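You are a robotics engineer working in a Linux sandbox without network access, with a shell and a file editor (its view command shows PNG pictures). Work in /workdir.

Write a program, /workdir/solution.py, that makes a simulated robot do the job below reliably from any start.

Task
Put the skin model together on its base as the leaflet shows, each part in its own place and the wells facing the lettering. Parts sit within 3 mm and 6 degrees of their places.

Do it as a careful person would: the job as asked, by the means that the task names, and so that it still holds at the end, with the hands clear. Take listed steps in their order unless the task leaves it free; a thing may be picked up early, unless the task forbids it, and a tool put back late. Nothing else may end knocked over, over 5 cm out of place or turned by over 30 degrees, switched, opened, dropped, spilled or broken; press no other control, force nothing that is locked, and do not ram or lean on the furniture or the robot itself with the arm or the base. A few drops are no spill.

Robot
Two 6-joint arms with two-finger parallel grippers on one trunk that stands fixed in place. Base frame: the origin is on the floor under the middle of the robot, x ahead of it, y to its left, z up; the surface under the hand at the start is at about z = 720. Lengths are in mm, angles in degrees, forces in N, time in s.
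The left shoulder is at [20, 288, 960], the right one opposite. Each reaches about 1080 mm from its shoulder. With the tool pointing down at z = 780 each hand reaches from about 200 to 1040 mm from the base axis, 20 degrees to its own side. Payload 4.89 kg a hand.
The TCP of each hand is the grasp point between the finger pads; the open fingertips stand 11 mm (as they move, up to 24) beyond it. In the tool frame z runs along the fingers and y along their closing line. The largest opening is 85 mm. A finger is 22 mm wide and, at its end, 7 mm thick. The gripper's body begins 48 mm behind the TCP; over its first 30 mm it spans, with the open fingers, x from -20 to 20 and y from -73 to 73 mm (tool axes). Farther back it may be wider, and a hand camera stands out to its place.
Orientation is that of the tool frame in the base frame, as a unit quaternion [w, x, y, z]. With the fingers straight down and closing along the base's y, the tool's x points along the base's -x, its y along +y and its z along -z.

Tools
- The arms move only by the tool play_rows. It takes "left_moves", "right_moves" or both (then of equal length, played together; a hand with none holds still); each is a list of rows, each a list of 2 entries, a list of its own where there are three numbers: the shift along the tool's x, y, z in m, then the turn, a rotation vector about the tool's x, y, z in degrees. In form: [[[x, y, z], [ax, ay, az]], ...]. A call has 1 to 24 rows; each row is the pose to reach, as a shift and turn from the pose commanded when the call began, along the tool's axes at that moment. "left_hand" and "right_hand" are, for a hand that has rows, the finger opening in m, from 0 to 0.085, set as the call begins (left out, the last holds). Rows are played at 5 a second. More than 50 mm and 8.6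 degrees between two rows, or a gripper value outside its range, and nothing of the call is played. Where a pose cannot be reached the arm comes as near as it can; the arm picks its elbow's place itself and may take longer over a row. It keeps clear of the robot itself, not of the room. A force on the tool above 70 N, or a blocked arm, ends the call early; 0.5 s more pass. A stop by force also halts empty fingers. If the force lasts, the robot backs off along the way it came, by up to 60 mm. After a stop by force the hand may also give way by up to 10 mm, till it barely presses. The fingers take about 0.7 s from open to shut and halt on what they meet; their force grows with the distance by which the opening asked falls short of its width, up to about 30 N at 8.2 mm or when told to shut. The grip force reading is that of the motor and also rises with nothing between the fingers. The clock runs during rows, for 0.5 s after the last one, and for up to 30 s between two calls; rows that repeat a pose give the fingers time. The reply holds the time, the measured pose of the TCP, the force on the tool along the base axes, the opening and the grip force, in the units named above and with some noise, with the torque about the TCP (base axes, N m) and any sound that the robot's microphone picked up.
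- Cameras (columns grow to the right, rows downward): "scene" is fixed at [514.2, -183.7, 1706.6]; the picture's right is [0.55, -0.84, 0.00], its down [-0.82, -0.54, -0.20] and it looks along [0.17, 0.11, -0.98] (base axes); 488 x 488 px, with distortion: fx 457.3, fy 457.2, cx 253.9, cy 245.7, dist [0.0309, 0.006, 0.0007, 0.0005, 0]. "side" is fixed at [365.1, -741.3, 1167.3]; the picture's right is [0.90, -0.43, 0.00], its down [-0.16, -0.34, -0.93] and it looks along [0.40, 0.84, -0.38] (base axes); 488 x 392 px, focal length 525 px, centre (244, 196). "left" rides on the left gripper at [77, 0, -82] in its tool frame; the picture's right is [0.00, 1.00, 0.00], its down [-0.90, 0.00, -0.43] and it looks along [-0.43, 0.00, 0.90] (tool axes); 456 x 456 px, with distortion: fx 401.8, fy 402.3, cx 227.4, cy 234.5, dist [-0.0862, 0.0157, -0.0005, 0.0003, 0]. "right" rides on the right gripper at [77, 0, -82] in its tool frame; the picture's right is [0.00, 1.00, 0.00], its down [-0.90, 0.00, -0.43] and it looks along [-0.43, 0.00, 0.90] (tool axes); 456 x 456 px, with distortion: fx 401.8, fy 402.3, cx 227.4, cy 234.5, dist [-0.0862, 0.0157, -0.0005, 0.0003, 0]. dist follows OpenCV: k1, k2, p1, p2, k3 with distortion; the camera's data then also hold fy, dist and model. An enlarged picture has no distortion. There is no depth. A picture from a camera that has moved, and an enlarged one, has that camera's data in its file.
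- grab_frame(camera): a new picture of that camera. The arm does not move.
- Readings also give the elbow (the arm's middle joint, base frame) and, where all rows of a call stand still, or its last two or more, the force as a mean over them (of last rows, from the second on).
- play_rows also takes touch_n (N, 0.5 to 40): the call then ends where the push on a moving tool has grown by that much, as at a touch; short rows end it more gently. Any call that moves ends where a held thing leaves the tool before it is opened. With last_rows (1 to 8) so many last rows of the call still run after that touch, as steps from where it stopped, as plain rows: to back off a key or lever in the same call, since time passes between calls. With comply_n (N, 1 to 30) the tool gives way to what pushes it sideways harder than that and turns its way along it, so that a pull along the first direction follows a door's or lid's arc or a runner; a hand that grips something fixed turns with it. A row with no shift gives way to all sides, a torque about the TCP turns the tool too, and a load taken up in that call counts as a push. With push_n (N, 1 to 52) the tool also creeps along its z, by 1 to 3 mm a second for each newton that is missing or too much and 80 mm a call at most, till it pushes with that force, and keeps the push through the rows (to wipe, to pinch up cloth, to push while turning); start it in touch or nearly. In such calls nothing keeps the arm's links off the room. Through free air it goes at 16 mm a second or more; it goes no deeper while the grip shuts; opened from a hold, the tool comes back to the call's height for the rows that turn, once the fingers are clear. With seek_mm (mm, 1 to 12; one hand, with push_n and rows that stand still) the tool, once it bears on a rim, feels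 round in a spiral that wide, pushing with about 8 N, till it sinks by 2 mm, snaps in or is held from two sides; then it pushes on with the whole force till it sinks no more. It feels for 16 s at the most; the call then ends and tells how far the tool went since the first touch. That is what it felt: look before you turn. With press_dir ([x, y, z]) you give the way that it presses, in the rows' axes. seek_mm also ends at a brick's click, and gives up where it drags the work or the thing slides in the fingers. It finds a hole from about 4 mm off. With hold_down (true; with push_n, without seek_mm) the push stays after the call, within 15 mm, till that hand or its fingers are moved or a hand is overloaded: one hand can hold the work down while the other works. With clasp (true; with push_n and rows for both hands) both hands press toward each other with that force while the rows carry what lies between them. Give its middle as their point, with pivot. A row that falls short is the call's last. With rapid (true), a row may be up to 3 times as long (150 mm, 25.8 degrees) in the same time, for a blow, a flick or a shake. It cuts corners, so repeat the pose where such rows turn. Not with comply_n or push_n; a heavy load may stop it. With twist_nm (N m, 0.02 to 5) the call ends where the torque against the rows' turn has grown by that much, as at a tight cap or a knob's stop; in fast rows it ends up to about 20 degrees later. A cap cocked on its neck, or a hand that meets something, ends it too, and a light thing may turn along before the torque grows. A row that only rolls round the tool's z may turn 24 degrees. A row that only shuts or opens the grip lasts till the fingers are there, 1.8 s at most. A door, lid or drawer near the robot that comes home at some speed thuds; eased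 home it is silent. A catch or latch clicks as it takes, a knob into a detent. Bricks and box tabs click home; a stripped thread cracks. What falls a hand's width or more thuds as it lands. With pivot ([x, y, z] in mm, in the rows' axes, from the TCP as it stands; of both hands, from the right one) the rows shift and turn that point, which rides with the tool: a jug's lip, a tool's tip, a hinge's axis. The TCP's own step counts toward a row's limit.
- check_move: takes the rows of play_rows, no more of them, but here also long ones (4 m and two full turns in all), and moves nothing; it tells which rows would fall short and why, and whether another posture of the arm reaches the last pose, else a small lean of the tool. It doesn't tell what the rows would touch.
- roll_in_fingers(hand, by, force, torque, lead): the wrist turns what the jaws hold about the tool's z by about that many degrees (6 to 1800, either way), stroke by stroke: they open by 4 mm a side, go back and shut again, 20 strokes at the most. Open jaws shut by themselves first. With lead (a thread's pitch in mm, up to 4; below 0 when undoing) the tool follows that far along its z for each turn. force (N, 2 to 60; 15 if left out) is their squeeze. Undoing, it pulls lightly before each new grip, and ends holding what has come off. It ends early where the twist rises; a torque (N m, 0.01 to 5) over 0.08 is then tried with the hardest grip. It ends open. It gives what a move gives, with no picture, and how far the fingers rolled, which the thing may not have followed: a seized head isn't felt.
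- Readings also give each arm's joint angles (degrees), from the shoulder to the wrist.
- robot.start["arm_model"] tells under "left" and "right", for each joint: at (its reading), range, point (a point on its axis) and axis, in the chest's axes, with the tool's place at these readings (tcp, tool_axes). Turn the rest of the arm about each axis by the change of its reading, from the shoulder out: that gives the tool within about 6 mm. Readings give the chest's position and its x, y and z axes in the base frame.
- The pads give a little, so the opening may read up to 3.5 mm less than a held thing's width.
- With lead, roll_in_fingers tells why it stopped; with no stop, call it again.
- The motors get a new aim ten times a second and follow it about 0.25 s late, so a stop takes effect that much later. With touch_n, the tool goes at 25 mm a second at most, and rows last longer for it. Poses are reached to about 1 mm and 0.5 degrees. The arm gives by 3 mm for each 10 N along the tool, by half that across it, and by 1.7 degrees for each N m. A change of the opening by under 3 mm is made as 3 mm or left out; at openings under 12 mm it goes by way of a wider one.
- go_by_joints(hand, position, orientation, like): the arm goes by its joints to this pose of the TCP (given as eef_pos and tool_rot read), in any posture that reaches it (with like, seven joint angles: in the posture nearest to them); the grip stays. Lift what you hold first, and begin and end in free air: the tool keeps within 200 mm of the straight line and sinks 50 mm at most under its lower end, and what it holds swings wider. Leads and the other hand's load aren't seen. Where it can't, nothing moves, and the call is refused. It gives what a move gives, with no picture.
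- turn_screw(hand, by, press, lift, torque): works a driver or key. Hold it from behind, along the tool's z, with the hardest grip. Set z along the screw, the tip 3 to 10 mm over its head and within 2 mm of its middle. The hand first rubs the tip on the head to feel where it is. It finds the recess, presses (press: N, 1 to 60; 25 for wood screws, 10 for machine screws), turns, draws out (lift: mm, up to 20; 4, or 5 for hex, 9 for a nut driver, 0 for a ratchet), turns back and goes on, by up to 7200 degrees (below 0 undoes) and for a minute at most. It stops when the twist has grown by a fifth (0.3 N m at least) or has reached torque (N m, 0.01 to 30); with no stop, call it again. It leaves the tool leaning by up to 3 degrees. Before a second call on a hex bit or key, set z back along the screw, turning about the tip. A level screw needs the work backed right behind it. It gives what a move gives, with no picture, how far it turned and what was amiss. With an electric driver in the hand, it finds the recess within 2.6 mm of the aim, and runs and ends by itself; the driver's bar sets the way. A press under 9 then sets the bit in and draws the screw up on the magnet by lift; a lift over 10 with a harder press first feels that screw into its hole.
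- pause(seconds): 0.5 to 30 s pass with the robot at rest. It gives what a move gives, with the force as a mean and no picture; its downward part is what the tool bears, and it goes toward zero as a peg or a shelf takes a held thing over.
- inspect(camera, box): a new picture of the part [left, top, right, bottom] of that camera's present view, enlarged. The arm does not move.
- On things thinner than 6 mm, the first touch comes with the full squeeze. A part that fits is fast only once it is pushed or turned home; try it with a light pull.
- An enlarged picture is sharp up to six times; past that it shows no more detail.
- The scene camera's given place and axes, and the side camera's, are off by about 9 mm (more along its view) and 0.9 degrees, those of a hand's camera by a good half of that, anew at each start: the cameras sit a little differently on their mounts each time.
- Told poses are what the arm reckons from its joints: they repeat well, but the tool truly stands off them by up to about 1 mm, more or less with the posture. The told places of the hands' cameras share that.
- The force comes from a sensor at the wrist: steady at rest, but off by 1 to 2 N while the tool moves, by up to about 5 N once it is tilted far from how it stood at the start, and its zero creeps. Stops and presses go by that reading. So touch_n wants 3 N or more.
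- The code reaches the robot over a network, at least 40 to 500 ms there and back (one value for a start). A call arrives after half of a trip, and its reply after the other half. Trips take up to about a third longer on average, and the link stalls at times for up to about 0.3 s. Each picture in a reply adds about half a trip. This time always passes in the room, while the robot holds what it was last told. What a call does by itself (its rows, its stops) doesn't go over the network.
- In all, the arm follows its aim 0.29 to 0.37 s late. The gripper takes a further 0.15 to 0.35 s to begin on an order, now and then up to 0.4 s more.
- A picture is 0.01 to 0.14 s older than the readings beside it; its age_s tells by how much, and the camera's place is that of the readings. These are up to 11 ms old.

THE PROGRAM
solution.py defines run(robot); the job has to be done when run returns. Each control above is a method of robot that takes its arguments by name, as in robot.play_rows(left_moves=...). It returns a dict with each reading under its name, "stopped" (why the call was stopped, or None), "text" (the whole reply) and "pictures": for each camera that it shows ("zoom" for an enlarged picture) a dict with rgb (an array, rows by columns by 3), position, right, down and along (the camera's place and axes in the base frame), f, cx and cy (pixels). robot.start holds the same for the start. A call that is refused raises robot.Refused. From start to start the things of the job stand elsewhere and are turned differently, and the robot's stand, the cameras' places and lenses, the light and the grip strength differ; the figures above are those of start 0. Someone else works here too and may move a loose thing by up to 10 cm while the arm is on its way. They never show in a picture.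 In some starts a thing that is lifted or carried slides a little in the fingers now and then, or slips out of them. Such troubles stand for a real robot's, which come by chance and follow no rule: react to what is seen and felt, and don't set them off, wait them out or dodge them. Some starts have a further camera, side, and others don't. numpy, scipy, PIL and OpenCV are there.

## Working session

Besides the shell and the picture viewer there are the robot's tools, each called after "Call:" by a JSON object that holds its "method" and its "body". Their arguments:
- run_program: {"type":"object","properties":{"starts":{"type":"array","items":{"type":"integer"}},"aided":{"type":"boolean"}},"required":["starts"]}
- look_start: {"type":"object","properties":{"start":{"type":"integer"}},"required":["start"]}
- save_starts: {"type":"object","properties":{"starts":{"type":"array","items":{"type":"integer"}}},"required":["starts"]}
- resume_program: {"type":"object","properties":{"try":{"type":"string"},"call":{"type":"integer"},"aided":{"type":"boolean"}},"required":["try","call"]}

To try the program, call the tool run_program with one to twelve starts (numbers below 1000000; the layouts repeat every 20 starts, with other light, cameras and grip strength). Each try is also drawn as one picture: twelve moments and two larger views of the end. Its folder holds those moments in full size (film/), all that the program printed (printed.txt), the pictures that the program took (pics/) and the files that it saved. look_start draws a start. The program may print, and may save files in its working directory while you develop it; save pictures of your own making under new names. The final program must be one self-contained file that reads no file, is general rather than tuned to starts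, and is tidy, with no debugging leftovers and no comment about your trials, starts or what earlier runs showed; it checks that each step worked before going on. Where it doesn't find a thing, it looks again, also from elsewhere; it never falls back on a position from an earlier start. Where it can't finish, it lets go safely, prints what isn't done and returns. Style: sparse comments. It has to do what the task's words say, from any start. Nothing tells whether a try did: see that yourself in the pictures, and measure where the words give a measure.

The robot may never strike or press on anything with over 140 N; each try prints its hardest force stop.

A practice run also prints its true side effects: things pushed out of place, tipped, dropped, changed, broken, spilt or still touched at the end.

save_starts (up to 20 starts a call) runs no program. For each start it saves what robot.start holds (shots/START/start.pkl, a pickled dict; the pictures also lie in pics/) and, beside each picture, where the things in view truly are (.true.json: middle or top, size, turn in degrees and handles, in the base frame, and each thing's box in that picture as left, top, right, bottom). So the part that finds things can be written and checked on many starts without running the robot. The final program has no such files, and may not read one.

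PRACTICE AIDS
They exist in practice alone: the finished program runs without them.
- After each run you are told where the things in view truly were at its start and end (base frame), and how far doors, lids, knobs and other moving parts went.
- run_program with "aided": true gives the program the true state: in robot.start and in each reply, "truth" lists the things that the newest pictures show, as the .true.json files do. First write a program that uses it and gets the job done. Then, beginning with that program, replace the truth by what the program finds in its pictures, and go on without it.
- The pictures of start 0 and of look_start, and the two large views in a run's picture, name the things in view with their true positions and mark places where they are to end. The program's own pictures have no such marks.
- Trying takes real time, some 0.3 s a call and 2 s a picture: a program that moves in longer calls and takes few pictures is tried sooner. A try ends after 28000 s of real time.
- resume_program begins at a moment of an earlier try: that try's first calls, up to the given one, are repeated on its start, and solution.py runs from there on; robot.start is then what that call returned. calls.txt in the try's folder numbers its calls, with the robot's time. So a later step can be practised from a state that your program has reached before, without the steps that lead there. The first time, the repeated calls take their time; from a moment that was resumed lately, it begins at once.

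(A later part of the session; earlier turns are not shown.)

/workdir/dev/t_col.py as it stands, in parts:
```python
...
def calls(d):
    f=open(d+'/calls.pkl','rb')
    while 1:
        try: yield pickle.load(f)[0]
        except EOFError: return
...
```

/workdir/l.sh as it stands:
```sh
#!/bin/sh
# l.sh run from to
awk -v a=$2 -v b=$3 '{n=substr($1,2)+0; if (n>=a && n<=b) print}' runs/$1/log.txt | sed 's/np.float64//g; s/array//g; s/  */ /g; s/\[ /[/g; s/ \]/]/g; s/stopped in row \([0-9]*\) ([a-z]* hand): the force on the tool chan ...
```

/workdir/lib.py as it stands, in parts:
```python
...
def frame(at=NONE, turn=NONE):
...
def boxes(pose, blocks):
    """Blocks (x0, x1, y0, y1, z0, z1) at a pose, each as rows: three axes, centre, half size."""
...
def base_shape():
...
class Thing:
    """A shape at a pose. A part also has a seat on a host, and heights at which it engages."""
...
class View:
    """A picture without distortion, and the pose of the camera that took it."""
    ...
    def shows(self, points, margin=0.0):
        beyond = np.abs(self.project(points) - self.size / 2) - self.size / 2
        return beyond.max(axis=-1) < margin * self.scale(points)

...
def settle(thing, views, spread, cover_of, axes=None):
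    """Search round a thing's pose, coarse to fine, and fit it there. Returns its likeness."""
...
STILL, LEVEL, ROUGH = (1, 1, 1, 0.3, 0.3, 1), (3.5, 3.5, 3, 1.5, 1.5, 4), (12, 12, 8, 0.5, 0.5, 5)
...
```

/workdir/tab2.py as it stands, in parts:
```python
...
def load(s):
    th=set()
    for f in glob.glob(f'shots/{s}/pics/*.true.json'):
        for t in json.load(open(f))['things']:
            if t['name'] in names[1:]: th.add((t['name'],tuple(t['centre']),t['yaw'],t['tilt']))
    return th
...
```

Call:
{"method": "run_program", "body": {"starts": [100,101,102,103,104,105,106,107,108,109,110,111]}}

```text
start 100: the program ran to its end; ended at 694 s after 330 calls; force stops 0; side effects: none; picture: runs/028_start100/film.png
truly, at the start (base frame, mm): fat layer middle [870.0, 120.0, 741.0], turned -90.0 degrees; dermis layer middle [900.0, -180.0, 746.0], turned -88.0 degrees; epidermis layer middle [801.0, -10.0, 734.0], turned -90.0 degrees; model artery middle [750.0, 190.0, 742.0], turned -90.0 degrees; model vein middle [750.0, -210.0, 742.0], turned -90.0 degrees; hair follicle middle [660.0, 215.0, 762.0], turned -90.0 degrees; sweat gland middle [663.0, -299.0, 743.0], turned 109.0 degrees; nerve ending middle [653.0, 270.0, 740.0], turned -69.0 degrees; hair follicle middle [660.0, -235.0, 762.0], turned -90.0 degrees; red toner plug middle [642.0, -419.0, 726.0], turned 90.0 degrees; purple toner plug middle [642.0, -377.0, 726.0], turned 90.0 degrees; orange toner plug middle [642.0, -462.0, 726.0], turned 90.0 degrees; purple toner plug middle [702.0, -398.0, 726.0], turned 90.0 degrees; red toner plug middle [702.0, -440.0, 726.0], turned 90.0 degrees; yellow toner plug middle [642.0, -334.0, 726.0], turned 90.0 degrees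; blue toner plug middle [642.0, -504.0, 726.0], turned 90.0 degrees
truly, at the end (base frame, mm): fat layer middle [705.0, -10.0, 763.0], turned -90.0 degrees; dermis layer middle [705.0, -10.0, 794.0], turned -90.0 degrees; epidermis layer middle [705.0, -10.0, 818.0], turned -90.0 degrees; model artery middle [705.0, 6.0, 776.0], turned -90.0 degrees; model vein middle [705.0, -26.0, 776.0], turned -90.0 degrees; hair follicle middle [683.0, -52.0, 822.0], turned -150.0 degrees; sweat gland middle [683.0, 4.0, 811.0], turned 155.0 degrees; nerve ending middle [682.0, -24.0, 808.0], turned -108.0 degrees; hair follicle middle [682.0, 32.0, 822.0], turned -42.0 degrees; orange toner plug middle [642.0, -462.0, 726.0], turned 90.0 degrees; blue toner plug middle [642.0, -504.0, 726.0], turned 90.0 degrees; red toner plug middle [642.0, -419.0, 726.0], turned 90.0 degrees; green toner plug middle [642.0, -547.0, 726.0], turned 90.0 degrees; purple toner plug middle [642.0, -377.0, 726.0], turned 90.0 degrees; yellow toner plug middle [642.0, -334.0, 726.0], turned 90.0 degrees; purple face towel middle [700.0, 426.0, 743.0], its own corners [[628.0, 504.0, 728.0], [622.0, 347.0, 739.0], [764.0, 355.0, 753.0], [716.0, 482.0, 763.0]], 29% lying open
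The skin model is put together.

start 101: the program ran to its end; ended at 972 s after 460 calls; force stops 0; side effects: none; picture: runs/028_start101/film.png
truly, at the start (base frame, mm): fat layer middle [858.0, 271.0, 741.0], turned 84.0 degrees; dermis layer middle [870.0, -40.0, 746.0], turned -90.0 degrees; epidermis layer middle [801.0, 90.0, 734.0], turned -90.0 degrees; model artery middle [750.0, 290.0, 742.0], turned -90.0 degrees; model vein middle [750.0, -110.0, 742.0], turned -90.0 degrees; hair follicle middle [660.0, 315.0, 762.0], turned -90.0 degrees; sweat gland middle [667.0, -64.0, 751.0], turned 111.0 degrees; nerve ending middle [657.0, 227.0, 748.0], turned -111.0 degrees; hair follicle middle [660.0, -135.0, 762.0], turned -90.0 degrees; yellow toner plug middle [642.0, -234.0, 726.0], turned 90.0 degrees; purple toner plug middle [642.0, -277.0, 726.0], turned 90.0 degrees; yellow toner plug middle [702.0, -256.0, 726.0], turned 90.0 degrees; red toner plug middle [642.0, -319.0, 726.0], turned 90.0 degrees; purple toner plug middle [702.0, -298.0, 726.0], turned 90.0 degrees; orange toner plug middle [642.0, -362.0, 726.0], turned 90.0 degrees; red toner plug middle [702.0, -340.0, 726.0], turned 90.0 degrees
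truly, at the end (base frame, mm): fat layer middle [705.0, 90.0, 763.0], turned -90.0 degrees; dermis layer middle [705.0, 90.0, 794.0], turned -90.0 degrees; epidermis layer middle [705.0, 90.0, 818.0], turned -90.0 degrees; model artery middle [705.0, 106.0, 776.0], turned -90.0 degrees; model vein middle [705.0, 74.0, 776.0], turned -90.0 degrees; hair follicle middle [683.0, 47.0, 822.0], turned -166.0 degrees; sweat gland middle [683.0, 103.0, 811.0], turned 147.0 degrees; nerve ending middle [683.0, 76.0, 808.0], turned 173.0 degrees; hair follicle middle [683.0, 131.0, 822.0], turned 0.0 degrees; green toner plug middle [642.0, -447.0, 726.0], turned 90.0 degrees; blue toner plug middle [642.0, -404.0, 726.0], turned 90.0 degrees; orange toner plug middle [642.0, -362.0, 726.0], turned 90.0 degrees; red toner plug middle [642.0, -319.0, 726.0], turned 90.0 degrees; purple face towel middle [700.0, 526.0, 743.0], its own corners [[628.0, 604.0, 728.0], [622.0, 447.0, 739.0], [764.0, 455.0, 753.0], [716.0, 582.0, 763.0]], 29% lying open; white towel dish middle [700.0, 525.0, 740.0], turned -90.0 degrees; green toner plug middle [702.0, -468.0, 726.0], turned 90.0 degrees
The skin model is put together.

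start 102: the program ran to its end; ended at 581 s after 313 calls; force stops 0; side effects: none; picture: runs/028_start102/film.png
truly, at the start (base frame, mm): fat layer middle [880.0, 210.0, 741.0], turned 83.0 degrees; dermis layer middle [870.0, -90.0, 746.0], turned -90.0 degrees; epidermis layer middle [849.0, 77.0, 734.0], turned 0.0 degrees; model artery middle [750.0, 240.0, 742.0], turned -90.0 degrees; model vein middle [750.0, -160.0, 742.0], turned -90.0 degrees; hair follicle middle [660.0, 265.0, 762.0], turned -90.0 degrees; sweat gland middle [655.0, -246.0, 743.0], turned 49.0 degrees; nerve ending middle [577.0, 160.0, 740.0], turned -25.0 degrees; hair follicle middle [660.0, -185.0, 762.0], turned -90.0 degrees; yellow toner plug middle [642.0, -284.0, 726.0], turned 90.0 degrees; purple toner plug middle [642.0, -327.0, 726.0], turned 90.0 degrees; yellow toner plug middle [702.0, -306.0, 726.0], turned 90.0 degrees; red toner plug middle [642.0, -369.0, 726.0], turned 90.0 degrees; purple toner plug middle [702.0, -348.0, 726.0], turned 90.0 degrees; purple face towel middle [700.0, 476.0, 743.0], its own corners [[628.0, 554.0, 728.0], [622.0, 397.0, 739.0], [764.0, 405.0, 753.0], [716.0, 532.0, 763.0]], 29% lying open; orange toner plug middle [642.0, -412.0, 726.0], turned 90.0 degrees
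truly, at the end (base frame, mm): fat layer middle [705.0, 40.0, 763.0], turned -90.0 degrees; dermis layer middle [705.0, 40.0, 794.0], turned -90.0 degrees; epidermis layer middle [705.0, 40.0, 818.0], turned -90.0 degrees; model artery middle [705.0, 56.0, 776.0], turned -90.0 degrees; model vein middle [706.0, 24.0, 776.0], turned -90.0 degrees; hair follicle middle [682.0, -2.0, 822.0], turned -150.0 degrees; sweat gland middle [683.0, 54.0, 811.0], turned 108.0 degrees; nerve ending middle [683.0, 26.0, 808.0], turned -83.0 degrees; hair follicle middle [683.0, 83.0, 822.0], turned -15.0 degrees; green toner plug middle [642.0, -497.0, 726.0], turned 90.0 degrees; blue toner plug middle [642.0, -454.0, 726.0], turned 90.0 degrees; orange toner plug middle [642.0, -412.0, 726.0], turned 90.0 degrees; red toner plug middle [642.0, -369.0, 726.0], turned 90.0 degrees; purple toner plug middle [642.0, -327.0, 726.0], turned 90.0 degrees; purple face towel middle [700.0, 476.0, 743.0], its own corners [[628.0, 554.0, 728.0], [622.0, 397.0, 739.0], [764.0, 405.0, 753.0], [716.0, 532.0, 763.0]], 29% lying open; white towel dish middle [700.0, 475.0, 740.0], turned -90.0 degrees
The skin model is put together.

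start 103: the program ran to its end; ended at 775 s after 370 calls; force stops 0; side effects: none; picture: runs/028_start103/film.png
truly, at the start (base frame, mm): fat layer middle [870.0, 120.0, 741.0], turned -90.0 degrees; dermis layer middle [874.0, -180.0, 746.0], turned -92.0 degrees; epidermis layer middle [801.0, -10.0, 734.0], turned -90.0 degrees; model artery middle [750.0, 190.0, 742.0], turned -90.0 degrees; model vein middle [750.0, -210.0, 742.0], turned -90.0 degrees; hair follicle middle [660.0, 215.0, 762.0], turned -90.0 degrees; sweat gland middle [666.0, -161.0, 751.0], turned -122.0 degrees; nerve ending middle [606.0, 288.0, 740.0], turned -168.0 degrees; hair follicle middle [660.0, -235.0, 762.0], turned -90.0 degrees; yellow toner plug middle [642.0, -334.0, 726.0], turned 90.0 degrees; purple face towel middle [700.0, 426.0, 743.0], its own corners [[628.0, 504.0, 728.0], [622.0, 347.0, 739.0], [764.0, 355.0, 753.0], [716.0, 482.0, 763.0]], 29% lying open; skin model base middle [705.0, -10.0, 776.0], turned -90.0 degrees; white towel dish middle [700.0, 425.0, 740.0], turned -90.0 degrees; purple toner plug middle [642.0, -377.0, 726.0], turned 90.0 degrees; yellow toner plug middle [702.0, -356.0, 726.0], turned 90.0 degrees; red toner plug middle [642.0, -419.0, 726.0], turned 90.0 degrees
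truly, at the end (base frame, mm): fat layer middle [705.0, -10.0, 763.0], turned -90.0 degrees; dermis layer middle [705.0, -10.0, 794.0], turned -90.0 degrees; epidermis layer middle [705.0, -10.0, 818.0], turned -90.0 degrees; model artery middle [705.0, 6.0, 776.0], turned -90.0 degrees; model vein middle [705.0, -26.0, 776.0], turned -90.0 degrees; hair follicle middle [682.0, 32.0, 822.0], turned -74.0 degrees; sweat gland middle [682.0, 4.0, 811.0], turned -47.0 degrees; nerve ending middle [682.0, -24.0, 808.0], turned 146.0 degrees; hair follicle middle [682.0, -53.0, 822.0], turned -15.0 degrees; orange toner plug middle [642.0, -462.0, 726.0], turned 90.0 degrees; blue toner plug middle [642.0, -504.0, 726.0], turned 90.0 degrees; red toner plug middle [642.0, -419.0, 726.0], turned 90.0 degrees; green toner plug middle [642.0, -547.0, 726.0], turned 90.0 degrees; purple toner plug middle [642.0, -377.0, 726.0], turned 90.0 degrees; yellow toner plug middle [642.0, -334.0, 726.0], turned 90.0 degrees; purple face towel middle [700.0, 426.0, 743.0], its own corners [[628.0, 504.0, 728.0], [622.0, 347.0, 739.0], [764.0, 355.0, 753.0], [716.0, 482.0, 763.0]], 29% lying open
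The skin model is put together.

start 104: the program ran to its end; ended at 1162 s after 535 calls; force stops 0; side effects: none; picture: runs/028_start104/film.png
truly, at the start (base frame, mm): fat layer middle [870.0, 170.0, 741.0], turned -90.0 degrees; dermis layer middle [870.0, -90.0, 746.0], turned -90.0 degrees; epidermis layer middle [801.0, 40.0, 734.0], turned -90.0 degrees; model artery middle [750.0, 240.0, 742.0], turned -90.0 degrees; model vein middle [750.0, -160.0, 742.0], turned -90.0 degrees; hair follicle middle [660.0, 265.0, 762.0], turned -90.0 degrees; sweat gland middle [692.0, -243.0, 743.0], turned 42.0 degrees; nerve ending middle [583.0, 248.0, 740.0], turned 86.0 degrees; hair follicle middle [660.0, -185.0, 762.0], turned -90.0 degrees; yellow toner plug middle [642.0, -284.0, 726.0], turned 90.0 degrees; yellow toner plug middle [702.0, -306.0, 726.0], turned 90.0 degrees; purple toner plug middle [642.0, -327.0, 726.0], turned 90.0 degrees; skin model base middle [705.0, 40.0, 776.0], turned -90.0 degrees; purple toner plug middle [702.0, -348.0, 726.0], turned 90.0 degrees; purple face towel middle [700.0, 476.0, 743.0], its own corners [[628.0, 554.0, 728.0], [622.0, 397.0, 739.0], [764.0, 405.0, 753.0], [716.0, 532.0, 763.0]], 29% lying open; red toner plug middle [642.0, -369.0, 726.0], turned 90.0 degrees
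truly, at the end (base frame, mm): fat layer middle [705.0, 40.0, 763.0], turned -90.0 degrees; dermis layer middle [705.0, 41.0, 794.0], turned -90.0 degrees; epidermis layer middle [705.0, 40.0, 818.0], turned -90.0 degrees; model artery middle [705.0, 57.0, 776.0], turned -90.0 degrees; model vein middle [706.0, 25.0, 776.0], turned -90.0 degrees; hair follicle middle [683.0, -1.0, 822.0], turned -165.0 degrees; sweat gland middle [683.0, 55.0, 811.0], turned 73.0 degrees; nerve ending middle [682.0, 27.0, 808.0], turned 16.0 degrees; hair follicle middle [682.0, 83.0, 822.0], turned -131.0 degrees; green toner plug middle [642.0, -497.0, 726.0], turned 90.0 degrees; blue toner plug middle [642.0, -454.0, 726.0], turned 90.0 degrees; orange toner plug middle [642.0, -412.0, 726.0], turned 90.0 degrees; red toner plug middle [642.0, -369.0, 726.0], turned 90.0 degrees; purple toner plug middle [642.0, -327.0, 726.0], turned 90.0 degrees; purple face towel middle [700.0, 476.0, 743.0], its own corners [[628.0, 554.0, 728.0], [622.0, 397.0, 739.0], [764.0, 405.0, 753.0], [716.0, 532.0, 763.0]], 29% lying open; white towel dish middle [700.0, 475.0, 740.0], turned -90.0 degrees
The skin model is put together.

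start 105: the program ran to its end; ended at 669 s after 317 calls; force stops 0; side effects: none; picture: runs/028_start105/film.png
truly, at the start (base frame, mm): fat layer middle [870.0, 170.0, 741.0], turned -90.0 degrees; dermis layer middle [895.0, -99.0, 746.0], turned -84.0 degrees; epidermis layer middle [801.0, 40.0, 734.0], turned -90.0 degrees; model artery middle [750.0, 240.0, 742.0], turned -90.0 degrees; model vein middle [750.0, -160.0, 742.0], turned -90.0 degrees; hair follicle middle [660.0, 265.0, 762.0], turned -90.0 degrees; sweat gland middle [694.0, -126.0, 751.0], turned 119.0 degrees; nerve ending middle [620.0, 190.0, 748.0], turned -56.0 degrees; hair follicle middle [660.0, -185.0, 762.0], turned -90.0 degrees; red toner plug middle [642.0, -369.0, 726.0], turned 90.0 degrees; purple toner plug middle [702.0, -348.0, 726.0], turned 90.0 degrees; red toner plug middle [702.0, -390.0, 726.0], turned 90.0 degrees; purple toner plug middle [642.0, -327.0, 726.0], turned 90.0 degrees; orange toner plug middle [642.0, -412.0, 726.0], turned 90.0 degrees; yellow toner plug middle [702.0, -306.0, 726.0], turned 90.0 degrees; orange toner plug middle [702.0, -433.0, 726.0], turned 90.0 degrees
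truly, at the end (base frame, mm): fat layer middle [705.0, 41.0, 763.0], turned -90.0 degrees; dermis layer middle [706.0, 40.0, 794.0], turned -90.0 degrees; epidermis layer middle [705.0, 40.0, 818.0], turned -90.0 degrees; model artery middle [704.0, 56.0, 776.0], turned -90.0 degrees; model vein middle [705.0, 24.0, 776.0], turned -90.0 degrees; hair follicle middle [683.0, 82.0, 822.0], turned -150.0 degrees; sweat gland middle [683.0, 54.0, 811.0], turned -166.0 degrees; nerve ending middle [683.0, 26.0, 808.0], turned -130.0 degrees; hair follicle middle [683.0, -2.0, 822.0], turned 0.0 degrees; green toner plug middle [642.0, -497.0, 726.0], turned 90.0 degrees; blue toner plug middle [642.0, -454.0, 726.0], turned 90.0 degrees; orange toner plug middle [642.0, -412.0, 726.0], turned 90.0 degrees; red toner plug middle [642.0, -369.0, 726.0], turned 90.0 degrees; purple toner plug middle [642.0, -327.0, 726.0], turned 90.0 degrees; purple face towel middle [700.0, 476.0, 743.0], its own corners [[628.0, 554.0, 728.0], [622.0, 397.0, 739.0], [764.0, 405.0, 753.0], [716.0, 532.0, 763.0]], 29% lying open; white towel dish middle [700.0, 475.0, 740.0], turned -90.0 degrees
The skin model is put together.

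start 106: the program ran to its end; ended at 622 s after 320 calls; force stops 0; side effects: none; picture: runs/028_start106/film.png
truly, at the start (base frame, mm): fat layer middle [887.0, 190.0, 741.0], turned 89.0 degrees; dermis layer middle [887.0, -22.0, 746.0], turned -94.0 degrees; epidermis layer middle [801.0, 40.0, 734.0], turned -90.0 degrees; model artery middle [750.0, 240.0, 742.0], turned -90.0 degrees; model vein middle [750.0, -160.0, 742.0], turned -90.0 degrees; hair follicle middle [660.0, 265.0, 762.0], turned -90.0 degrees; sweat gland middle [660.0, -135.0, 751.0], turned -90.0 degrees; nerve ending middle [583.0, 285.0, 740.0], turned -47.0 degrees; hair follicle middle [660.0, -185.0, 762.0], turned -90.0 degrees; red toner plug middle [642.0, -369.0, 726.0], turned 90.0 degrees; purple toner plug middle [642.0, -327.0, 726.0], turned 90.0 degrees; orange toner plug middle [642.0, -412.0, 726.0], turned 90.0 degrees; yellow toner plug middle [642.0, -284.0, 726.0], turned 90.0 degrees; purple toner plug middle [702.0, -348.0, 726.0], turned 90.0 degrees; red toner plug middle [702.0, -390.0, 726.0], turned 90.0 degrees; yellow toner plug middle [702.0, -306.0, 726.0], turned 90.0 degrees
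truly, at the end (base frame, mm): fat layer middle [706.0, 40.0, 763.0], turned -90.0 degrees; dermis layer middle [706.0, 40.0, 794.0], turned -90.0 degrees; epidermis layer middle [705.0, 40.0, 818.0], turned -90.0 degrees; model artery middle [705.0, 56.0, 776.0], turned -90.0 degrees; model vein middle [705.0, 24.0, 776.0], turned -90.0 degrees; hair follicle middle [683.0, 82.0, 822.0], turned -165.0 degrees; sweat gland middle [682.0, 54.0, 811.0], turned -45.0 degrees; nerve ending middle [683.0, 26.0, 808.0], turned -122.0 degrees; hair follicle middle [683.0, -2.0, 822.0], turned -16.0 degrees; green toner plug middle [642.0, -497.0, 726.0], turned 90.0 degrees; blue toner plug middle [642.0, -454.0, 726.0], turned 90.0 degrees; orange toner plug middle [642.0, -412.0, 726.0], turned 90.0 degrees; red toner plug middle [642.0, -369.0, 726.0], turned 90.0 degrees; purple toner plug middle [642.0, -327.0, 726.0], turned 90.0 degrees; purple face towel middle [700.0, 476.0, 743.0], its own corners [[628.0, 554.0, 728.0], [622.0, 397.0, 739.0], [764.0, 405.0, 753.0], [716.0, 532.0, 763.0]], 29% lying open; white towel dish middle [700.0, 475.0, 740.0], turned -90.0 degrees
The skin model is put together.

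start 107: the program ran to its end; ended at 1214 s after 564 calls; force stops 0; side effects: none; picture: runs/028_start107/film.png
truly, at the start (base frame, mm): fat layer middle [870.0, 170.0, 741.0], turned -90.0 degrees; dermis layer middle [900.0, -152.0, 746.0], turned -93.0 degrees; epidermis layer middle [801.0, 40.0, 734.0], turned -90.0 degrees; model artery middle [750.0, 240.0, 742.0], turned -90.0 degrees; model vein middle [750.0, -160.0, 742.0], turned -90.0 degrees; hair follicle middle [660.0, 265.0, 762.0], turned -90.0 degrees; sweat gland middle [696.0, -196.0, 751.0], turned -8.0 degrees; nerve ending middle [619.0, 176.0, 748.0], turned 124.0 degrees; hair follicle middle [660.0, -185.0, 762.0], turned -90.0 degrees; yellow toner plug middle [642.0, -284.0, 726.0], turned 90.0 degrees; purple toner plug middle [642.0, -327.0, 726.0], turned 90.0 degrees; yellow toner plug middle [702.0, -306.0, 726.0], turned 90.0 degrees; red toner plug middle [642.0, -369.0, 726.0], turned 90.0 degrees; purple toner plug middle [702.0, -348.0, 726.0], turned 90.0 degrees; red toner plug middle [702.0, -390.0, 726.0], turned 90.0 degrees; orange toner plug middle [642.0, -412.0, 726.0], turned 90.0 degrees
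truly, at the end (base frame, mm): fat layer middle [712.0, 35.0, 763.0], turned -88.0 degrees; dermis layer middle [712.0, 35.0, 794.0], turned -89.0 degrees; epidermis layer middle [712.0, 35.0, 818.0], turned -89.0 degrees; model artery middle [711.0, 51.0, 776.0], turned 91.0 degrees; model vein middle [712.0, 19.0, 776.0], turned -88.0 degrees; hair follicle middle [691.0, -8.0, 822.0], turned -163.0 degrees; sweat gland middle [689.0, 48.0, 811.0], turned 60.0 degrees; nerve ending middle [690.0, 20.0, 808.0], turned 67.0 degrees; hair follicle middle [689.0, 76.0, 822.0], turned -125.0 degrees; green toner plug middle [642.0, -497.0, 726.0], turned 90.0 degrees; blue toner plug middle [642.0, -454.0, 726.0], turned 90.0 degrees; orange toner plug middle [642.0, -412.0, 726.0], turned 90.0 degrees; red toner plug middle [642.0, -369.0, 726.0], turned 90.0 degrees; purple toner plug middle [642.0, -327.0, 726.0], turned 90.0 degrees; purple face towel middle [700.0, 476.0, 743.0], its own corners [[628.0, 554.0, 728.0], [622.0, 397.0, 739.0], [764.0, 405.0, 753.0], [716.0, 532.0, 763.0]], 29% lying open; white towel dish middle [700.0, 475.0, 740.0], turned -90.0 degrees
The skin model is put together.

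start 108: the program ran to its end; ended at 695 s after 369 calls; force stops 0; side effects: none; picture: runs/028_start108/film.png
truly, at the start (base frame, mm): fat layer middle [870.0, 170.0, 741.0], turned -90.0 degrees; dermis layer middle [898.0, -138.0, 746.0], turned 93.0 degrees; epidermis layer middle [801.0, 40.0, 734.0], turned -90.0 degrees; model artery middle [750.0, 240.0, 742.0], turned -90.0 degrees; model vein middle [750.0, -160.0, 742.0], turned -90.0 degrees; hair follicle middle [660.0, 265.0, 762.0], turned -90.0 degrees; sweat gland middle [690.0, -249.0, 743.0], turned 161.0 degrees; nerve ending middle [587.0, 367.0, 740.0], turned 22.0 degrees; hair follicle middle [660.0, -185.0, 762.0], turned -90.0 degrees; skin model base middle [705.0, 40.0, 776.0], turned -90.0 degrees; red toner plug middle [642.0, -369.0, 726.0], turned 90.0 degrees; purple toner plug middle [642.0, -327.0, 726.0], turned 90.0 degrees; orange toner plug middle [642.0, -412.0, 726.0], turned 90.0 degrees; purple face towel middle [700.0, 476.0, 743.0], its own corners [[628.0, 554.0, 728.0], [622.0, 397.0, 739.0], [764.0, 405.0, 753.0], [716.0, 532.0, 763.0]], 29% lying open; yellow toner plug middle [642.0, -284.0, 726.0], turned 90.0 degrees; blue toner plug middle [642.0, -454.0, 726.0], turned 90.0 degrees
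truly, at the end (base frame, mm): fat layer middle [705.0, 40.0, 763.0], turned -90.0 degrees; dermis layer middle [706.0, 40.0, 794.0], turned -90.0 degrees; epidermis layer middle [705.0, 40.0, 818.0], turned -90.0 degrees; model artery middle [706.0, 56.0, 776.0], turned -90.0 degrees; model vein middle [705.0, 24.0, 776.0], turned -90.0 degrees; hair follicle middle [683.0, 82.0, 822.0], turned -165.0 degrees; sweat gland middle [683.0, 54.0, 811.0], turned -139.0 degrees; nerve ending middle [683.0, 26.0, 808.0], turned -21.0 degrees; hair follicle middle [683.0, -2.0, 822.0], turned -30.0 degrees; green toner plug middle [642.0, -497.0, 726.0], turned 90.0 degrees; blue toner plug middle [642.0, -454.0, 726.0], turned 90.0 degrees; orange toner plug middle [642.0, -412.0, 726.0], turned 90.0 degrees; red toner plug middle [642.0, -369.0, 726.0], turned 90.0 degrees; purple toner plug middle [642.0, -327.0, 726.0], turned 90.0 degrees; purple face towel middle [700.0, 476.0, 743.0], its own corners [[628.0, 554.0, 728.0], [622.0, 397.0, 739.0], [764.0, 405.0, 753.0], [716.0, 532.0, 763.0]], 29% lying open; white towel dish middle [700.0, 475.0, 740.0], turned -90.0 degrees
The skin model is put together.

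start 109: the program ran to its end; ended at 937 s after 476 calls; force stops 0; side effects: none; picture: runs/028_start109/film.png
truly, at the start (base frame, mm): fat layer middle [870.0, 220.0, 741.0], turned -90.0 degrees; dermis layer middle [882.0, 21.0, 746.0], turned -81.0 degrees; epidermis layer middle [801.0, 90.0, 734.0], turned -90.0 degrees; model artery middle [750.0, 290.0, 742.0], turned -90.0 degrees; model vein middle [750.0, -110.0, 742.0], turned -90.0 degrees; hair follicle middle [660.0, 315.0, 762.0], turned -90.0 degrees; sweat gland middle [677.0, -199.0, 727.0], turned 0.0 degrees; nerve ending middle [631.0, 348.0, 740.0], turned -169.0 degrees; hair follicle middle [660.0, -135.0, 762.0], turned -90.0 degrees; red toner plug middle [702.0, -340.0, 726.0], turned 90.0 degrees; purple toner plug middle [702.0, -298.0, 726.0], turned 90.0 degrees; red toner plug middle [642.0, -319.0, 726.0], turned 90.0 degrees; orange toner plug middle [642.0, -362.0, 726.0], turned 90.0 degrees; purple toner plug middle [642.0, -277.0, 726.0], turned 90.0 degrees; orange toner plug middle [702.0, -383.0, 726.0], turned 90.0 degrees; yellow toner plug middle [702.0, -256.0, 726.0], turned 90.0 degrees
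truly, at the end (base frame, mm): fat layer middle [705.0, 90.0, 763.0], turned -90.0 degrees; dermis layer middle [705.0, 90.0, 794.0], turned -90.0 degrees; epidermis layer middle [705.0, 90.0, 818.0], turned -90.0 degrees; model artery middle [706.0, 106.0, 776.0], turned -90.0 degrees; model vein middle [705.0, 74.0, 776.0], turned -90.0 degrees; hair follicle middle [683.0, 48.0, 822.0], turned -165.0 degrees; sweat gland middle [683.0, 103.0, 811.0], turned 74.0 degrees; nerve ending middle [683.0, 75.0, 808.0], turned -60.0 degrees; hair follicle middle [683.0, 131.0, 822.0], turned -15.0 degrees; green toner plug middle [642.0, -447.0, 726.0], turned 90.0 degrees; blue toner plug middle [642.0, -404.0, 726.0], turned 90.0 degrees; orange toner plug middle [642.0, -362.0, 726.0], turned 90.0 degrees; red toner plug middle [642.0, -319.0, 726.0], turned 90.0 degrees; purple face towel middle [700.0, 526.0, 743.0], its own corners [[628.0, 604.0, 728.0], [622.0, 447.0, 739.0], [764.0, 455.0, 753.0], [716.0, 582.0, 763.0]], 29% lying open; white towel dish middle [700.0, 525.0, 740.0], turned -90.0 degrees; green toner plug middle [702.0, -468.0, 726.0], turned 90.0 degrees
The skin model is put together.

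start 110: the program ran to its end; ended at 663 s after 318 calls; force stops 0; side effects: none; picture: runs/028_start110/film.png
truly, at the start (base frame, mm): fat layer middle [870.0, 170.0, 741.0], turned -90.0 degrees; dermis layer middle [870.0, -90.0, 746.0], turned -90.0 degrees; epidermis layer middle [801.0, 40.0, 734.0], turned -90.0 degrees; model artery middle [750.0, 240.0, 742.0], turned -90.0 degrees; model vein middle [750.0, -160.0, 742.0], turned -90.0 degrees; hair follicle middle [660.0, 265.0, 762.0], turned -90.0 degrees; sweat gland middle [676.0, -241.0, 743.0], turned 137.0 degrees; nerve ending middle [567.0, 314.0, 740.0], turned -53.0 degrees; hair follicle middle [660.0, -185.0, 762.0], turned -90.0 degrees; purple toner plug middle [642.0, -327.0, 726.0], turned 90.0 degrees; yellow toner plug middle [642.0, -284.0, 726.0], turned 90.0 degrees; red toner plug middle [642.0, -369.0, 726.0], turned 90.0 degrees; skin model base middle [705.0, 40.0, 776.0], turned -90.0 degrees; orange toner plug middle [642.0, -412.0, 726.0], turned 90.0 degrees; yellow toner plug middle [702.0, -306.0, 726.0], turned 90.0 degrees; purple toner plug middle [702.0, -348.0, 726.0], turned 90.0 degrees
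truly, at the end (base frame, mm): fat layer middle [705.0, 41.0, 763.0], turned -90.0 degrees; dermis layer middle [706.0, 40.0, 794.0], turned -90.0 degrees; epidermis layer middle [705.0, 40.0, 818.0], turned -90.0 degrees; model artery middle [705.0, 56.0, 776.0], turned -90.0 degrees; model vein middle [705.0, 24.0, 776.0], turned -90.0 degrees; hair follicle middle [683.0, 82.0, 822.0], turned -165.0 degrees; sweat gland middle [682.0, 54.0, 811.0], turned 168.0 degrees; nerve ending middle [683.0, 26.0, 808.0], turned -111.0 degrees; hair follicle middle [683.0, -2.0, 822.0], turned -15.0 degrees; green toner plug middle [642.0, -497.0, 726.0], turned 90.0 degrees; blue toner plug middle [642.0, -454.0, 726.0], turned 90.0 degrees; orange toner plug middle [642.0, -412.0, 726.0], turned 90.0 degrees; red toner plug middle [642.0, -369.0, 726.0], turned 90.0 degrees; purple toner plug middle [642.0, -327.0, 726.0], turned 90.0 degrees; purple face towel middle [700.0, 476.0, 743.0], its own corners [[628.0, 554.0, 728.0], [622.0, 397.0, 739.0], [764.0, 405.0, 753.0], [716.0, 532.0, 763.0]], 29% lying open; white towel dish middle [700.0, 475.0, 740.0], turned -90.0 degrees
The skin model is put together.

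start 111: the program ran to its end; ended at 764 s after 371 calls; force stops 0; side effects: none; picture: runs/028_start111/film.png
truly, at the start (base frame, mm): fat layer middle [859.0, 229.0, 741.0], turned -80.0 degrees; dermis layer middle [870.0, -90.0, 746.0], turned -90.0 degrees; epidermis layer middle [801.0, 40.0, 734.0], turned -90.0 degrees; model artery middle [750.0, 240.0, 742.0], turned -90.0 degrees; model vein middle [750.0, -160.0, 742.0], turned -90.0 degrees; hair follicle middle [660.0, 265.0, 762.0], turned -90.0 degrees; sweat gland middle [699.0, -109.0, 751.0], turned -70.0 degrees; nerve ending middle [583.0, 343.0, 740.0], turned 85.0 degrees; hair follicle middle [660.0, -185.0, 762.0], turned -90.0 degrees; yellow toner plug middle [642.0, -284.0, 726.0], turned 90.0 degrees; purple toner plug middle [642.0, -327.0, 726.0], turned 90.0 degrees; yellow toner plug middle [702.0, -306.0, 726.0], turned 90.0 degrees; purple toner plug middle [702.0, -348.0, 726.0], turned 90.0 degrees; red toner plug middle [642.0, -369.0, 726.0], turned 90.0 degrees; red toner plug middle [702.0, -390.0, 726.0], turned 90.0 degrees; orange toner plug middle [642.0, -412.0, 726.0], turned 90.0 degrees
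truly, at the end (base frame, mm): fat layer middle [705.0, 40.0, 763.0], turned -90.0 degrees; dermis layer middle [705.0, 39.0, 794.0], turned -90.0 degrees; epidermis layer middle [705.0, 39.0, 818.0], turned -90.0 degrees; model artery middle [705.0, 56.0, 776.0], turned -90.0 degrees; model vein middle [705.0, 24.0, 776.0], turned -90.0 degrees; hair follicle middle [682.0, -3.0, 822.0], turned -165.0 degrees; sweat gland middle [682.0, 53.0, 811.0], turned 19.0 degrees; nerve ending middle [682.0, 25.0, 808.0], turned 44.0 degrees; hair follicle middle [682.0, 81.0, 822.0], turned -16.0 degrees; green toner plug middle [642.0, -497.0, 726.0], turned 90.0 degrees; blue toner plug middle [642.0, -454.0, 726.0], turned 90.0 degrees; orange toner plug middle [642.0, -412.0, 726.0], turned 90.0 degrees; red toner plug middle [642.0, -369.0, 726.0], turned 90.0 degrees; purple toner plug middle [642.0, -327.0, 726.0], turned 90.0 degrees; purple face towel middle [700.0, 476.0, 743.0], its own corners [[628.0, 554.0, 728.0], [622.0, 397.0, 739.0], [764.0, 405.0, 753.0], [716.0, 532.0, 763.0]], 29% lying open; white towel dish middle [700.0, 475.0, 740.0], turned -90.0 degrees
The skin model is put together.
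```

```bash
cd /workdir; for r in runs/028_*; do echo "$r: $(grep SETBACK $r/log.txt | sed 's/SETBACK the //; s/ [0-9]*s\]/]/' | tr '\n' ';')"; done; grep "model" runs/028_start107/log.txt | awk '$0!~/moved \[ *-?0\.[0-9]* +-?0\.[0-9]* /' | head
```

```text
runs/028_start100: 
runs/028_start101: [115] vein slipped out of the fingers;[209] sweat gland slipped out of the fingers;[234] sweat gland slipped out of the fingers;[371] right arm was stopped on its way;
runs/028_start102: 
runs/028_start103: [234] left hair slipped out of the fingers;
runs/028_start104: [112] vein slipped out of the fingers;[263] left hair is not where it was seen;[292] left hair slipped out of the fingers;[372] left hair is not where it was seen;[467] epidermis slipped out of the fingers;
runs/028_start105: 
runs/028_start106: 
runs/028_start107: [89] artery slipped out of the fingers;[195] fingers met something on their way down;[215] fingers did not close on the sweat gland;[216] right arm was stopped on its way;[279] sweat gland slipped out of the fingers;[327] sweat gland slipped out of the fingers;[413] left hair slipped out of the fingers;
runs/028_start108: [303] epidermis slipped out of the fingers;
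runs/028_start109: [181] sweat gland slipped out of the fingers;[255] nerve ending slipped out of the fingers;[329] nerve ending slipped out of the fingers;
runs/028_start110: 
runs/028_start111: [55] fat layer slipped out of the fingers;[77] fat layer slipped out of the fingers;
[353 774s]   model dermis 0.28 best 0.95 moved [ 7.5 -4.3 -0.1]
```

```bash
cd /workdir && ./l.sh 028_start107 183 225 | cut -c1-170; echo; ./l.sh 028_start107 322 356 | cut -c1-170
```

```text
[183 394s] advance dermis done=True (([0., 0., 0.]), (7.763816506591118e-18)) cpu 3.5
[186 400s] examine sweat gland 0.88 at [695.8 -196.1 754.3] moved [-0.3 -0.1 2.2] z-axis [0.3 -0.4] 
[188 405s] examine sweat gland 0.94 at [696.6 -196 753.2] moved [0.8 0.1 -1.1] z-axis [0.3 -0.9] 
[188 405s] plan_to_seat sweat gland 0.7 right grip [0 0 49.7] open 15.3 pick [0.9 0.3] 60 place [-0 0.] 90 at [682.8 54.2 793.2] cpu 0.0
[191 411s] recheck sweat gland 0.93 at [696.5 -195.3 752.4] moved [-0.1 0.7 0.] z-axis [0.3 -0.9] 
[195 417s] play right [692.8, -192.8, 793.0] F [-3.2, 1.2, -0.4] w 15.7 TOUCH3
[195 417s] SETBACK the fingers met something on their way down
[202 421s] search nerve ending 0.88 (([622.8, 168.7, 749.6]), (1.0)) cpu 1.8
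[202 421s] search left hair 0.83 (([679.2, -196.2, 761.3]), (1.0)) cpu 4.1
[202 421s] search right hair 0.82 (([661.2, 258.6, 764.7]), (1.0)) cpu 3.9
[202 421s] search epidermis 0.88 (([807.7, 37.3, 737.1]), (1.0)) cpu 5.3
[202 421s] search sweat gland 0.81 (([713.8, -163.2, 735.]), (-0.0)) cpu 3.7
[205 450s] examine sweat gland 0.89 at [711.8 -162.8 737.7] moved [-2 0.4 2.7] z-axis [-35.8 54.2] 
[205 450s] examine sweat gland 0.90 at [708.7 -162.8 741.2] moved [-5 0.4 6.2] z-axis [-37.9 51.9] 
[207 455s] examine sweat gland 0.91 at [713.6 -162.9 735.6] moved [1.8 -0 -2.1] z-axis [-35.1 54.9] 
[207 455s] examine sweat gland 0.91 at [713.6 -162.9 735.6] moved [1.8 -0 -2.1] z-axis [-35.1 54.9] 
[207 455s] plan_to_seat sweat gland none cpu 0.6
[207 455s] plan_to_spot sweat gland 2.5 right grip [0 -17.2 23.] open 56 pick [0.1 0.] 35 place [0 -0.] -0 at [484.9 -142.1 728.2] cpu 3.9
[210 469s] recheck sweat gland 0.92 at [713.7 -163.5 736.2] moved [0 -0.7 0.] z-axis [-35.1 54.9] 
[210 469s] recheck sweat gland 0.91 at [714 -163.9 736.2] moved [0.4 -1 0.] z-axis [-35.3 54.7] 
[213 474s] play right [713.5, -163.0, 754.8] F [-0.5, 0.3, 0.6] w 56.3 TOUCH5
[215 479s] SETBACK the fingers did not close on the sweat gland
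[216 483s] SETBACK the right arm was stopped on its way
[222 483s] search sweat gland 0.72 (([714.6, -165.5, 734.7]), (0.0)) cpu 4.1
[225 498s] examine sweat gland 0.90 at [713.5 -165.4 736.7] moved [-1.1 0.1 1.9] z-axis [-34.9 55.1] 
[225 498s] examine sweat gland 0.88 at [709.5 -165.2 741.1] moved [-5 0.2 6.3] z-axis [-37.2 52.5] 

[322 716s] play left [486.5, -79.4, 770.9] F [-0.6, -0.2, 1.1] w 15.1 
[323 717s] play left [486.5, -79.4, 770.9] F [-0.6, -0.2, 1.0] w 4.3 
[326 722s] play left [485.9, -79.2, 857.5] F [0.5, -0.6, -0.4] w 0.0 stopped in row 4 (left hand): the held thing left the tool; the comman
[327 724s] SETBACK the sweat gland slipped out of the fingers
[334 728s] search sweat gland 0.69 (([484 , -76.6, 756.4]), (1.0)) cpu 5.2
[337 743s] examine sweat gland 0.92 at [483 -75.6 746.7] moved [-1 1 -9.7] z-axis [1 -0.8] 
[337 743s] examine sweat gland 0.93 at [482.9 -75.6 746.8] moved [-1.1 1.1 -9.6] z-axis [0.1 -0.1] 
[340 749s] examine sweat gland 0.94 at [485.4 -77.7 743.8] moved [2.4 -2 -2.9] z-axis [0.1 0.] 
[340 749s] plan_to_seat sweat gland 2.6 right grip [0 0 49.7] open 15.3 pick [-0 0.1] 30 place [0 0.] 45 at [682.8 54.2 793.2] cpu 0.1
[343 755s] recheck sweat gland 0.92 at [485.9 -77.3 744.2] moved [0.6 0.4 0.] z-axis [0.1 0.1] 
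[343 755s] recheck sweat gland 0.92 at [486 -77.3 744.2] moved [0.6 0.4 0.] z-axis [0.1 0.1] 
[346 762s] play right [485.7, -77.0, 771.0] F [-0.5, 0.0, 0.4] w 15.7 
[347 764s] play right [485.6, -77.0, 771.1] F [-0.3, 0.4, 0.3] w 4.3 
[353 774s] model dermis 0.28 best 0.95 moved [7.5 -4.3 -0.1]
[355 774s] model dermis 0.98 best 0.98 moved [-0 0.1 0.]
[355 774s] check_load sweat gland 0.91 at [683.5 53.8 860.3] moved [-0.9 -0.4 1.2] z-axis [-1.1 -0.7] 
[355 774s] check_load sweat gland 0.91 at [683.5 53.8 860.4] moved [-0.9 -0.4 1.3] z-axis [-1.1 -0.7] 
[355 774s] check_load sweat gland 0.91 at [683.5 53.7 860.4] moved [-1 -0.4 1.3] z-axis [-1.3 -0.8] 
```

```bash
cd /workdir && ./l.sh 028_start101 360 385 | cut -c1-170; echo; ./l.sh 028_start104 258 275 | cut -c1-150;  ./l.sh 028_start104 366 384 | cut -c1-150
```

```text
[361 760s] model dermis 0.96 best 0.96 moved [0.2 -0 0.]
[361 760s] check_load left hair 0.85 at [682.9 131.8 871.8] moved [-0 -0 0.8] z-axis [-0.1 1.2] 
[363 766s] play right [683.3, 131.3, 848.4] F [-0.6, 0.6, 5.2] w 4.4 
[369 774s] model dermis 0.97 best 0.96 moved [0.2 0 0.]
[369 774s] confirm left hair 0.95 at [683.1 131.9 823.4] moved [0.2 -0.1 0.4] z-axis [0 0.1] 
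[370 779s] advance left hair done=True (([0., 0., 0.]), (2.4848083448933725e-17)) cpu 3.6
[371 784s] SETBACK the right arm was stopped on its way
[377 784s] search right hair 0.76 (([659.8, 315.2, 763.1]), (1.0)) cpu 9.2
[380 801s] examine right hair 0.90 at [660.6 316 761.5] moved [0.8 0.8 -1.6] z-axis [-0.4 -0.7] 
[380 801s] examine right hair 0.91 at [660.3 314.4 763.4] moved [0.5 -0.7 0.3] z-axis [-0.4 -0.7] 
[383 806s] examine right hair 0.91 at [660.4 315.1 762.8] moved [-0.1 -0.9 1.2] z-axis [-0.5 -0.2] 
[383 806s] examine right hair 0.90 at [660.5 315 762.8] moved [-0.1 -0.9 1.3] z-axis [-0.5 -0.1] 
[383 806s] plan_to_seat right hair 0.2 left grip [0 0 60.2] open 15.3 pick [0.2 -0.5] -15 place [0 -0.] -90 at [683.3 47.9 793.] cpu 0.1

[259 551s] examine left hair 0.75 at [942.9 51.6 724.3] moved [2.8 2.9 -2.6] z-axis [0 -85.9] 
[260 551s] search left hair 0.45 (([934 , 53.9, 727.3]), (-0.0)) cpu 2.5
[262 559s] examine left hair 0.73 at [941.6 50.7 725.5] moved [1.4 2 -1.4] z-axis [0.1 -88.8] 
[262 559s] examine left hair 0.76 at [942 53.8 725.1] moved [1.8 5.1 -1.8] z-axis [0.9 -86.6] 
[263 559s] search left hair 0.49 (([942.4, 54.9, 724.9]), (-0.05)) cpu 2.4
[263 559s] SETBACK the left hair is not where it was seen
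[270 567s] search left hair 0.59 (([606.9, 252.2, 761.3]), (0.87)) cpu 10.3
[367 793s] examine left hair 0.63 at [605.7 -32.7 728.3] moved [0.8 -5.2 0.1] z-axis [4.8 -82.7] 
[367 793s] examine left hair 0.65 at [606 -34.7 727.3] moved [1.1 -7.2 -0.9] z-axis [7.6 -80.2] 
[368 793s] search left hair 0.64 (([484.4, -117.1, 754.3]), (1.0)) cpu 2.0
[371 801s] examine left hair 0.68 at [603.6 -27.7 728.9] moved [-1.4 -0.2 0.7] z-axis [8.9 -80.4] 
[371 801s] examine left hair 0.62 at [611.3 -30.6 723.6] moved [6.3 -3 -4.6] z-axis [-4.4 -85.] 
[372 801s] search left hair 0.68 (([486.6, -117.2, 752.6]), (1.0)) cpu 2.1
[372 801s] SETBACK the left hair is not where it was seen
[379 808s] search left hair 0.76 (([485.2, -116.3, 754.6]), (1.0)) cpu 7.6
[382 825s] examine left hair 0.89 at [485 -116 754.8] moved [-0.2 0.3 0.2] z-axis [-0.3 0.5] 
[382 825s] examine left hair 0.89 at [485.1 -116.7 754.] moved [-0.1 -0.4 -0.5] z-axis [-0.2 0.1] 
[384 830s] examine left hair 0.89 at [485.3 -117.3 753.5] moved [0.3 -1.3 -1.2] z-axis [-0.2 -0.3] 
[384 830s] examine left hair 0.89 at [485.3 -117.3 753.5] moved [0.3 -1.3 -1.2] z-axis [-0.2 -0.3] 
[384 830s] plan_to_seat left hair 1.7 left grip [0 0 60.2] open 15.3 pick [0.3 -0.2] -30 place [0 -0.] -90 at [683.1 82.7 792.] cpu 0.0
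```

```bash
cd /workdir && cat > dev/call.py <<'E'
import pickle,sys,numpy as np
f=open(f'/workdir/runs/{sys.argv[1]}/calls.pkl','rb'); want=set(map(int,sys.argv[2:])); i=0
while i<=max(want):
    (name,kw,r),=pickle.load(f)
    if i in want:
        h='left' if 'left_moves' in kw else 'right'
        print(i,name,{k:(len(v),np.round(v[-1],3).tolist()) if 'moves' in k else v for k,v in kw.items()},r.get(h+'_eef_pos'),r.get(h+'_width'),r.get(h+'_joint angles'),r['stopped'], '|', r['text'][:230].replace('\n',' ') if not r['text'].startswith('t:') else '')
    i+=1
E
python3 dev/call.py 028_start107 213 214 215 216 222; python3 dev/call.py 028_start101 366 367 370 371
```

```text
213 play_rows {'right_moves': (5, [[0.0, 0.0, 0.015], [-0.007, 0.083, 0.13]]), 'touch_n': 4} [713.5, -163.0, 754.8] 56.3 [10.4, 44.8, 0.0, 87.6, 132.4, 89.9, -24.4] stopped in row 5 (right hand): the force on the tool changed by as much as was asked; the commanded pose now lies on the row's line, as far along as the tool got | 
214 play_rows {'right_moves': (2, [[-0.0, 0.0, 0.0], [0.0, -0.0, 0.0]]), 'right_hand': 0.032} [716.8, -168.9, 757.7] 32.8 [10.1, 44.7, 0.0, 87.5, 132.5, 90.5, -24.3] None | 
215 play_rows {'right_moves': (2, [[-0.0, -0.0, 0.0], [0.0, -0.0, -0.0]]), 'right_hand': 0.056} [717.5, -170.7, 759.1] 56.0 [9.9, 44.5, 0.0, 87.5, 132.3, 90.4, -24.3] None | 
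216 play_rows {'right_moves': (16, [[0.445, -0.073, -0.152], [-0.541, 0.233, 34.353]])} [389.7, -476.4, 905.6] 56.0 [-33.6, -15.8, 0.0, 140.0, 123.6, 89.7, -34.1] None | 
222 inspect {'camera': 'scene', 'box': [31, 108, 183, 260]} None None None None | 3.22 times; it has an f, cx and cy of its own
366 play_rows {'right_moves': (3, [[-0.001, 0.0, -0.048], [-0.0, -0.0, -0.0]])} [683.5, 131.0, 906.5] 16.0 [31.8, 51.7, 0.0, 49.5, 101.7, 88.7, -57.9] None | 
367 play_rows {'right_moves': (2, [[-0.0, 0.0, 0.0], [-0.0, -0.0, 0.0]]), 'right_hand': 0.085} [683.5, 131.0, 906.4] 85.2 [31.8, 51.7, 0.0, 49.5, 101.7, 88.7, -58.0] None | 
370 play_rows {'left_moves': (11, [[0.215, 0.23, -0.122], [-7.279, 41.573, -19.131]])} [389.7, 479.6, 910.2] 85.2 [-33.8, -16.3, 0.0, 139.6, 123.1, 90.0, -33.7] None | 
371 play_rows {'right_moves': (18, [[0.612, 0.292, -0.016], [1.27, 0.917, 89.823]])} [387.7, -478.9, 905.8] 85.2 [-34.3, -16.5, 0.0, 140.6, 124.1, 89.6, -34.1] None | 
```

```bash
cd /workdir && cat > dev/t_base.py <<'E'
from util import *
f=open(f'/workdir/runs/{sys.argv[1]}/calls.pkl','rb'); by=float(sys.argv[2]); i=0
B=Thing('b',base_shape())
while True:
    try: (name,kw,r),=pickle.load(f)
    except EOFError: break
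    if name=='inspect' and kw['camera']=='scene':
        v=View(r['pictures']['zoom']); B.pose=frame((705,by,728))
        if v.shows(B.middle,-40):
            s=settle(B,[v],ROUGH,lambda t:boxes(B.pose,[(-28,28,-76,76,22,84)])); print(i,round(s,2),B.middle)
    i+=1
E
cd dev; python3 t_base.py 028_start107 40; cd ..; ./l.sh 028_start107 226 322 | grep -v "examine\|recheck" | cut -c1-170
```

```text
3 0.9 [717.7   34.76 738.35]
31 0.97 [716.02  34.19 742.74]
33 0.98 [715.77  34.09 743.53]
92 0.97 [715.6   34.07 743.91]
198 0.52 [722.57  28.67 745.1 ]
218 0.52 [722.65  28.83 744.61]
282 0.52 [722.65  28.82 744.66]
330 0.52 [722.66  28.83 744.63]
416 0.52 [722.76  28.89 744.29]
[227 503s] plan_to_seat sweat gland none cpu 1.0
[227 503s] plan_to_spot sweat gland 2.5 right grip [0 -17.2 23.] open 56 pick [0 0.] 34 place [0 -0.] -0 at [484.9 -142.1 728.2] cpu 3.6
[233 522s] play right [714.5, -166.5, 752.7] F [-0.7, 0.3, -0.3] w 56.0 
[238 536s] play right [485.0, -118.8, 751.0] F [-0.5, 0.0, -0.2] w 46.1 
[239 537s] play right [485.5, -118.7, 744.8] F [-0.4, -0.2, -0.7] w 46.1 TOUCH4
[242 542s] advance sweat gland done=False cpu 11.6
[247 552s] plan_to_seat sweat gland none cpu 0.7
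[247 552s] plan_to_spot sweat gland 7.6 right grip [0 -18.5 45.9] open 15.3 pick [-49.6 -0.1] 90 place [20 -34.6] 30 at [485 -79.1 721.2] cpu 0.6
[253 568s] play right [485.6, -94.4, 746.7] F [2.0, 2.4, 0.4] w 15.7 
[254 570s] play right [485.5, -94.4, 746.8] F [2.2, 2.3, 0.4] w 4.3 
[260 586s] play right [469.0, -87.8, 772.9] F [0.3, -2.0, -2.8] w 4.3 
[261 588s] play right [469.2, -87.5, 769.2] F [0.8, -1.9, -2.5] w 4.3 TOUCH3
[264 593s] advance sweat gland done=False cpu 2.4
[268 600s] plan_to_seat sweat gland 0.6 right grip [0 0 49.7] open 15.3 pick [-0.1 0.5] 15 place [0 0.] 90 at [682.8 54.2 793.2] cpu 0.1
[274 613s] play right [487.0, -77.8, 770.6] F [-0.4, 0.7, -0.4] w 15.1 
[275 615s] play right [487.0, -77.8, 770.7] F [-0.5, 0.6, 0.1] w 4.3 
[278 619s] play right [486.2, -78.3, 857.0] F [-0.3, 0.2, -0.4] w 0.0 stopped in row 4 (right hand): the held thing left the tool; the comma
[279 621s] SETBACK the sweat gland slipped out of the fingers
[286 624s] search sweat gland 0.61 (([482.5, -48.7, 728.1]), (-0.0)) cpu 2.2
[291 642s] plan_to_seat sweat gland none cpu 0.6
[291 642s] plan_to_spot sweat gland 5.4 right grip [0 -18.5 45.9] open 15.3 pick [-47.3 -6.3] 98 place [20 -34.6] 30 at [485 -79.1 721.2] cpu 0.4
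[298 662s] play right [478.6, -23.9, 748.8] F [2.1, 2.2, 0.3] w 15.1 
[299 663s] play right [478.7, -23.8, 748.9] F [2.6, 2.3, 1.0] w 4.3 
[305 679s] play right [468.7, -88.0, 773.7] F [0.0, -1.5, -2.4] w 4.3 
[306 681s] play right [468.9, -88.1, 768.6] F [0.4, -1.7, -2.3] w 4.3 TOUCH3
[309 686s] advance sweat gland done=False cpu 6.3
[315 698s] plan_to_seat sweat gland 1.6 left grip [0 0 49.7] open 15.3 pick [0 0.] -30 place [-0 -0.] -90 at [682.8 54.2 793.2] cpu 0.1
[322 716s] play left [486.5, -79.4, 770.9] F [-0.6, -0.2, 1.1] w 15.1 
```

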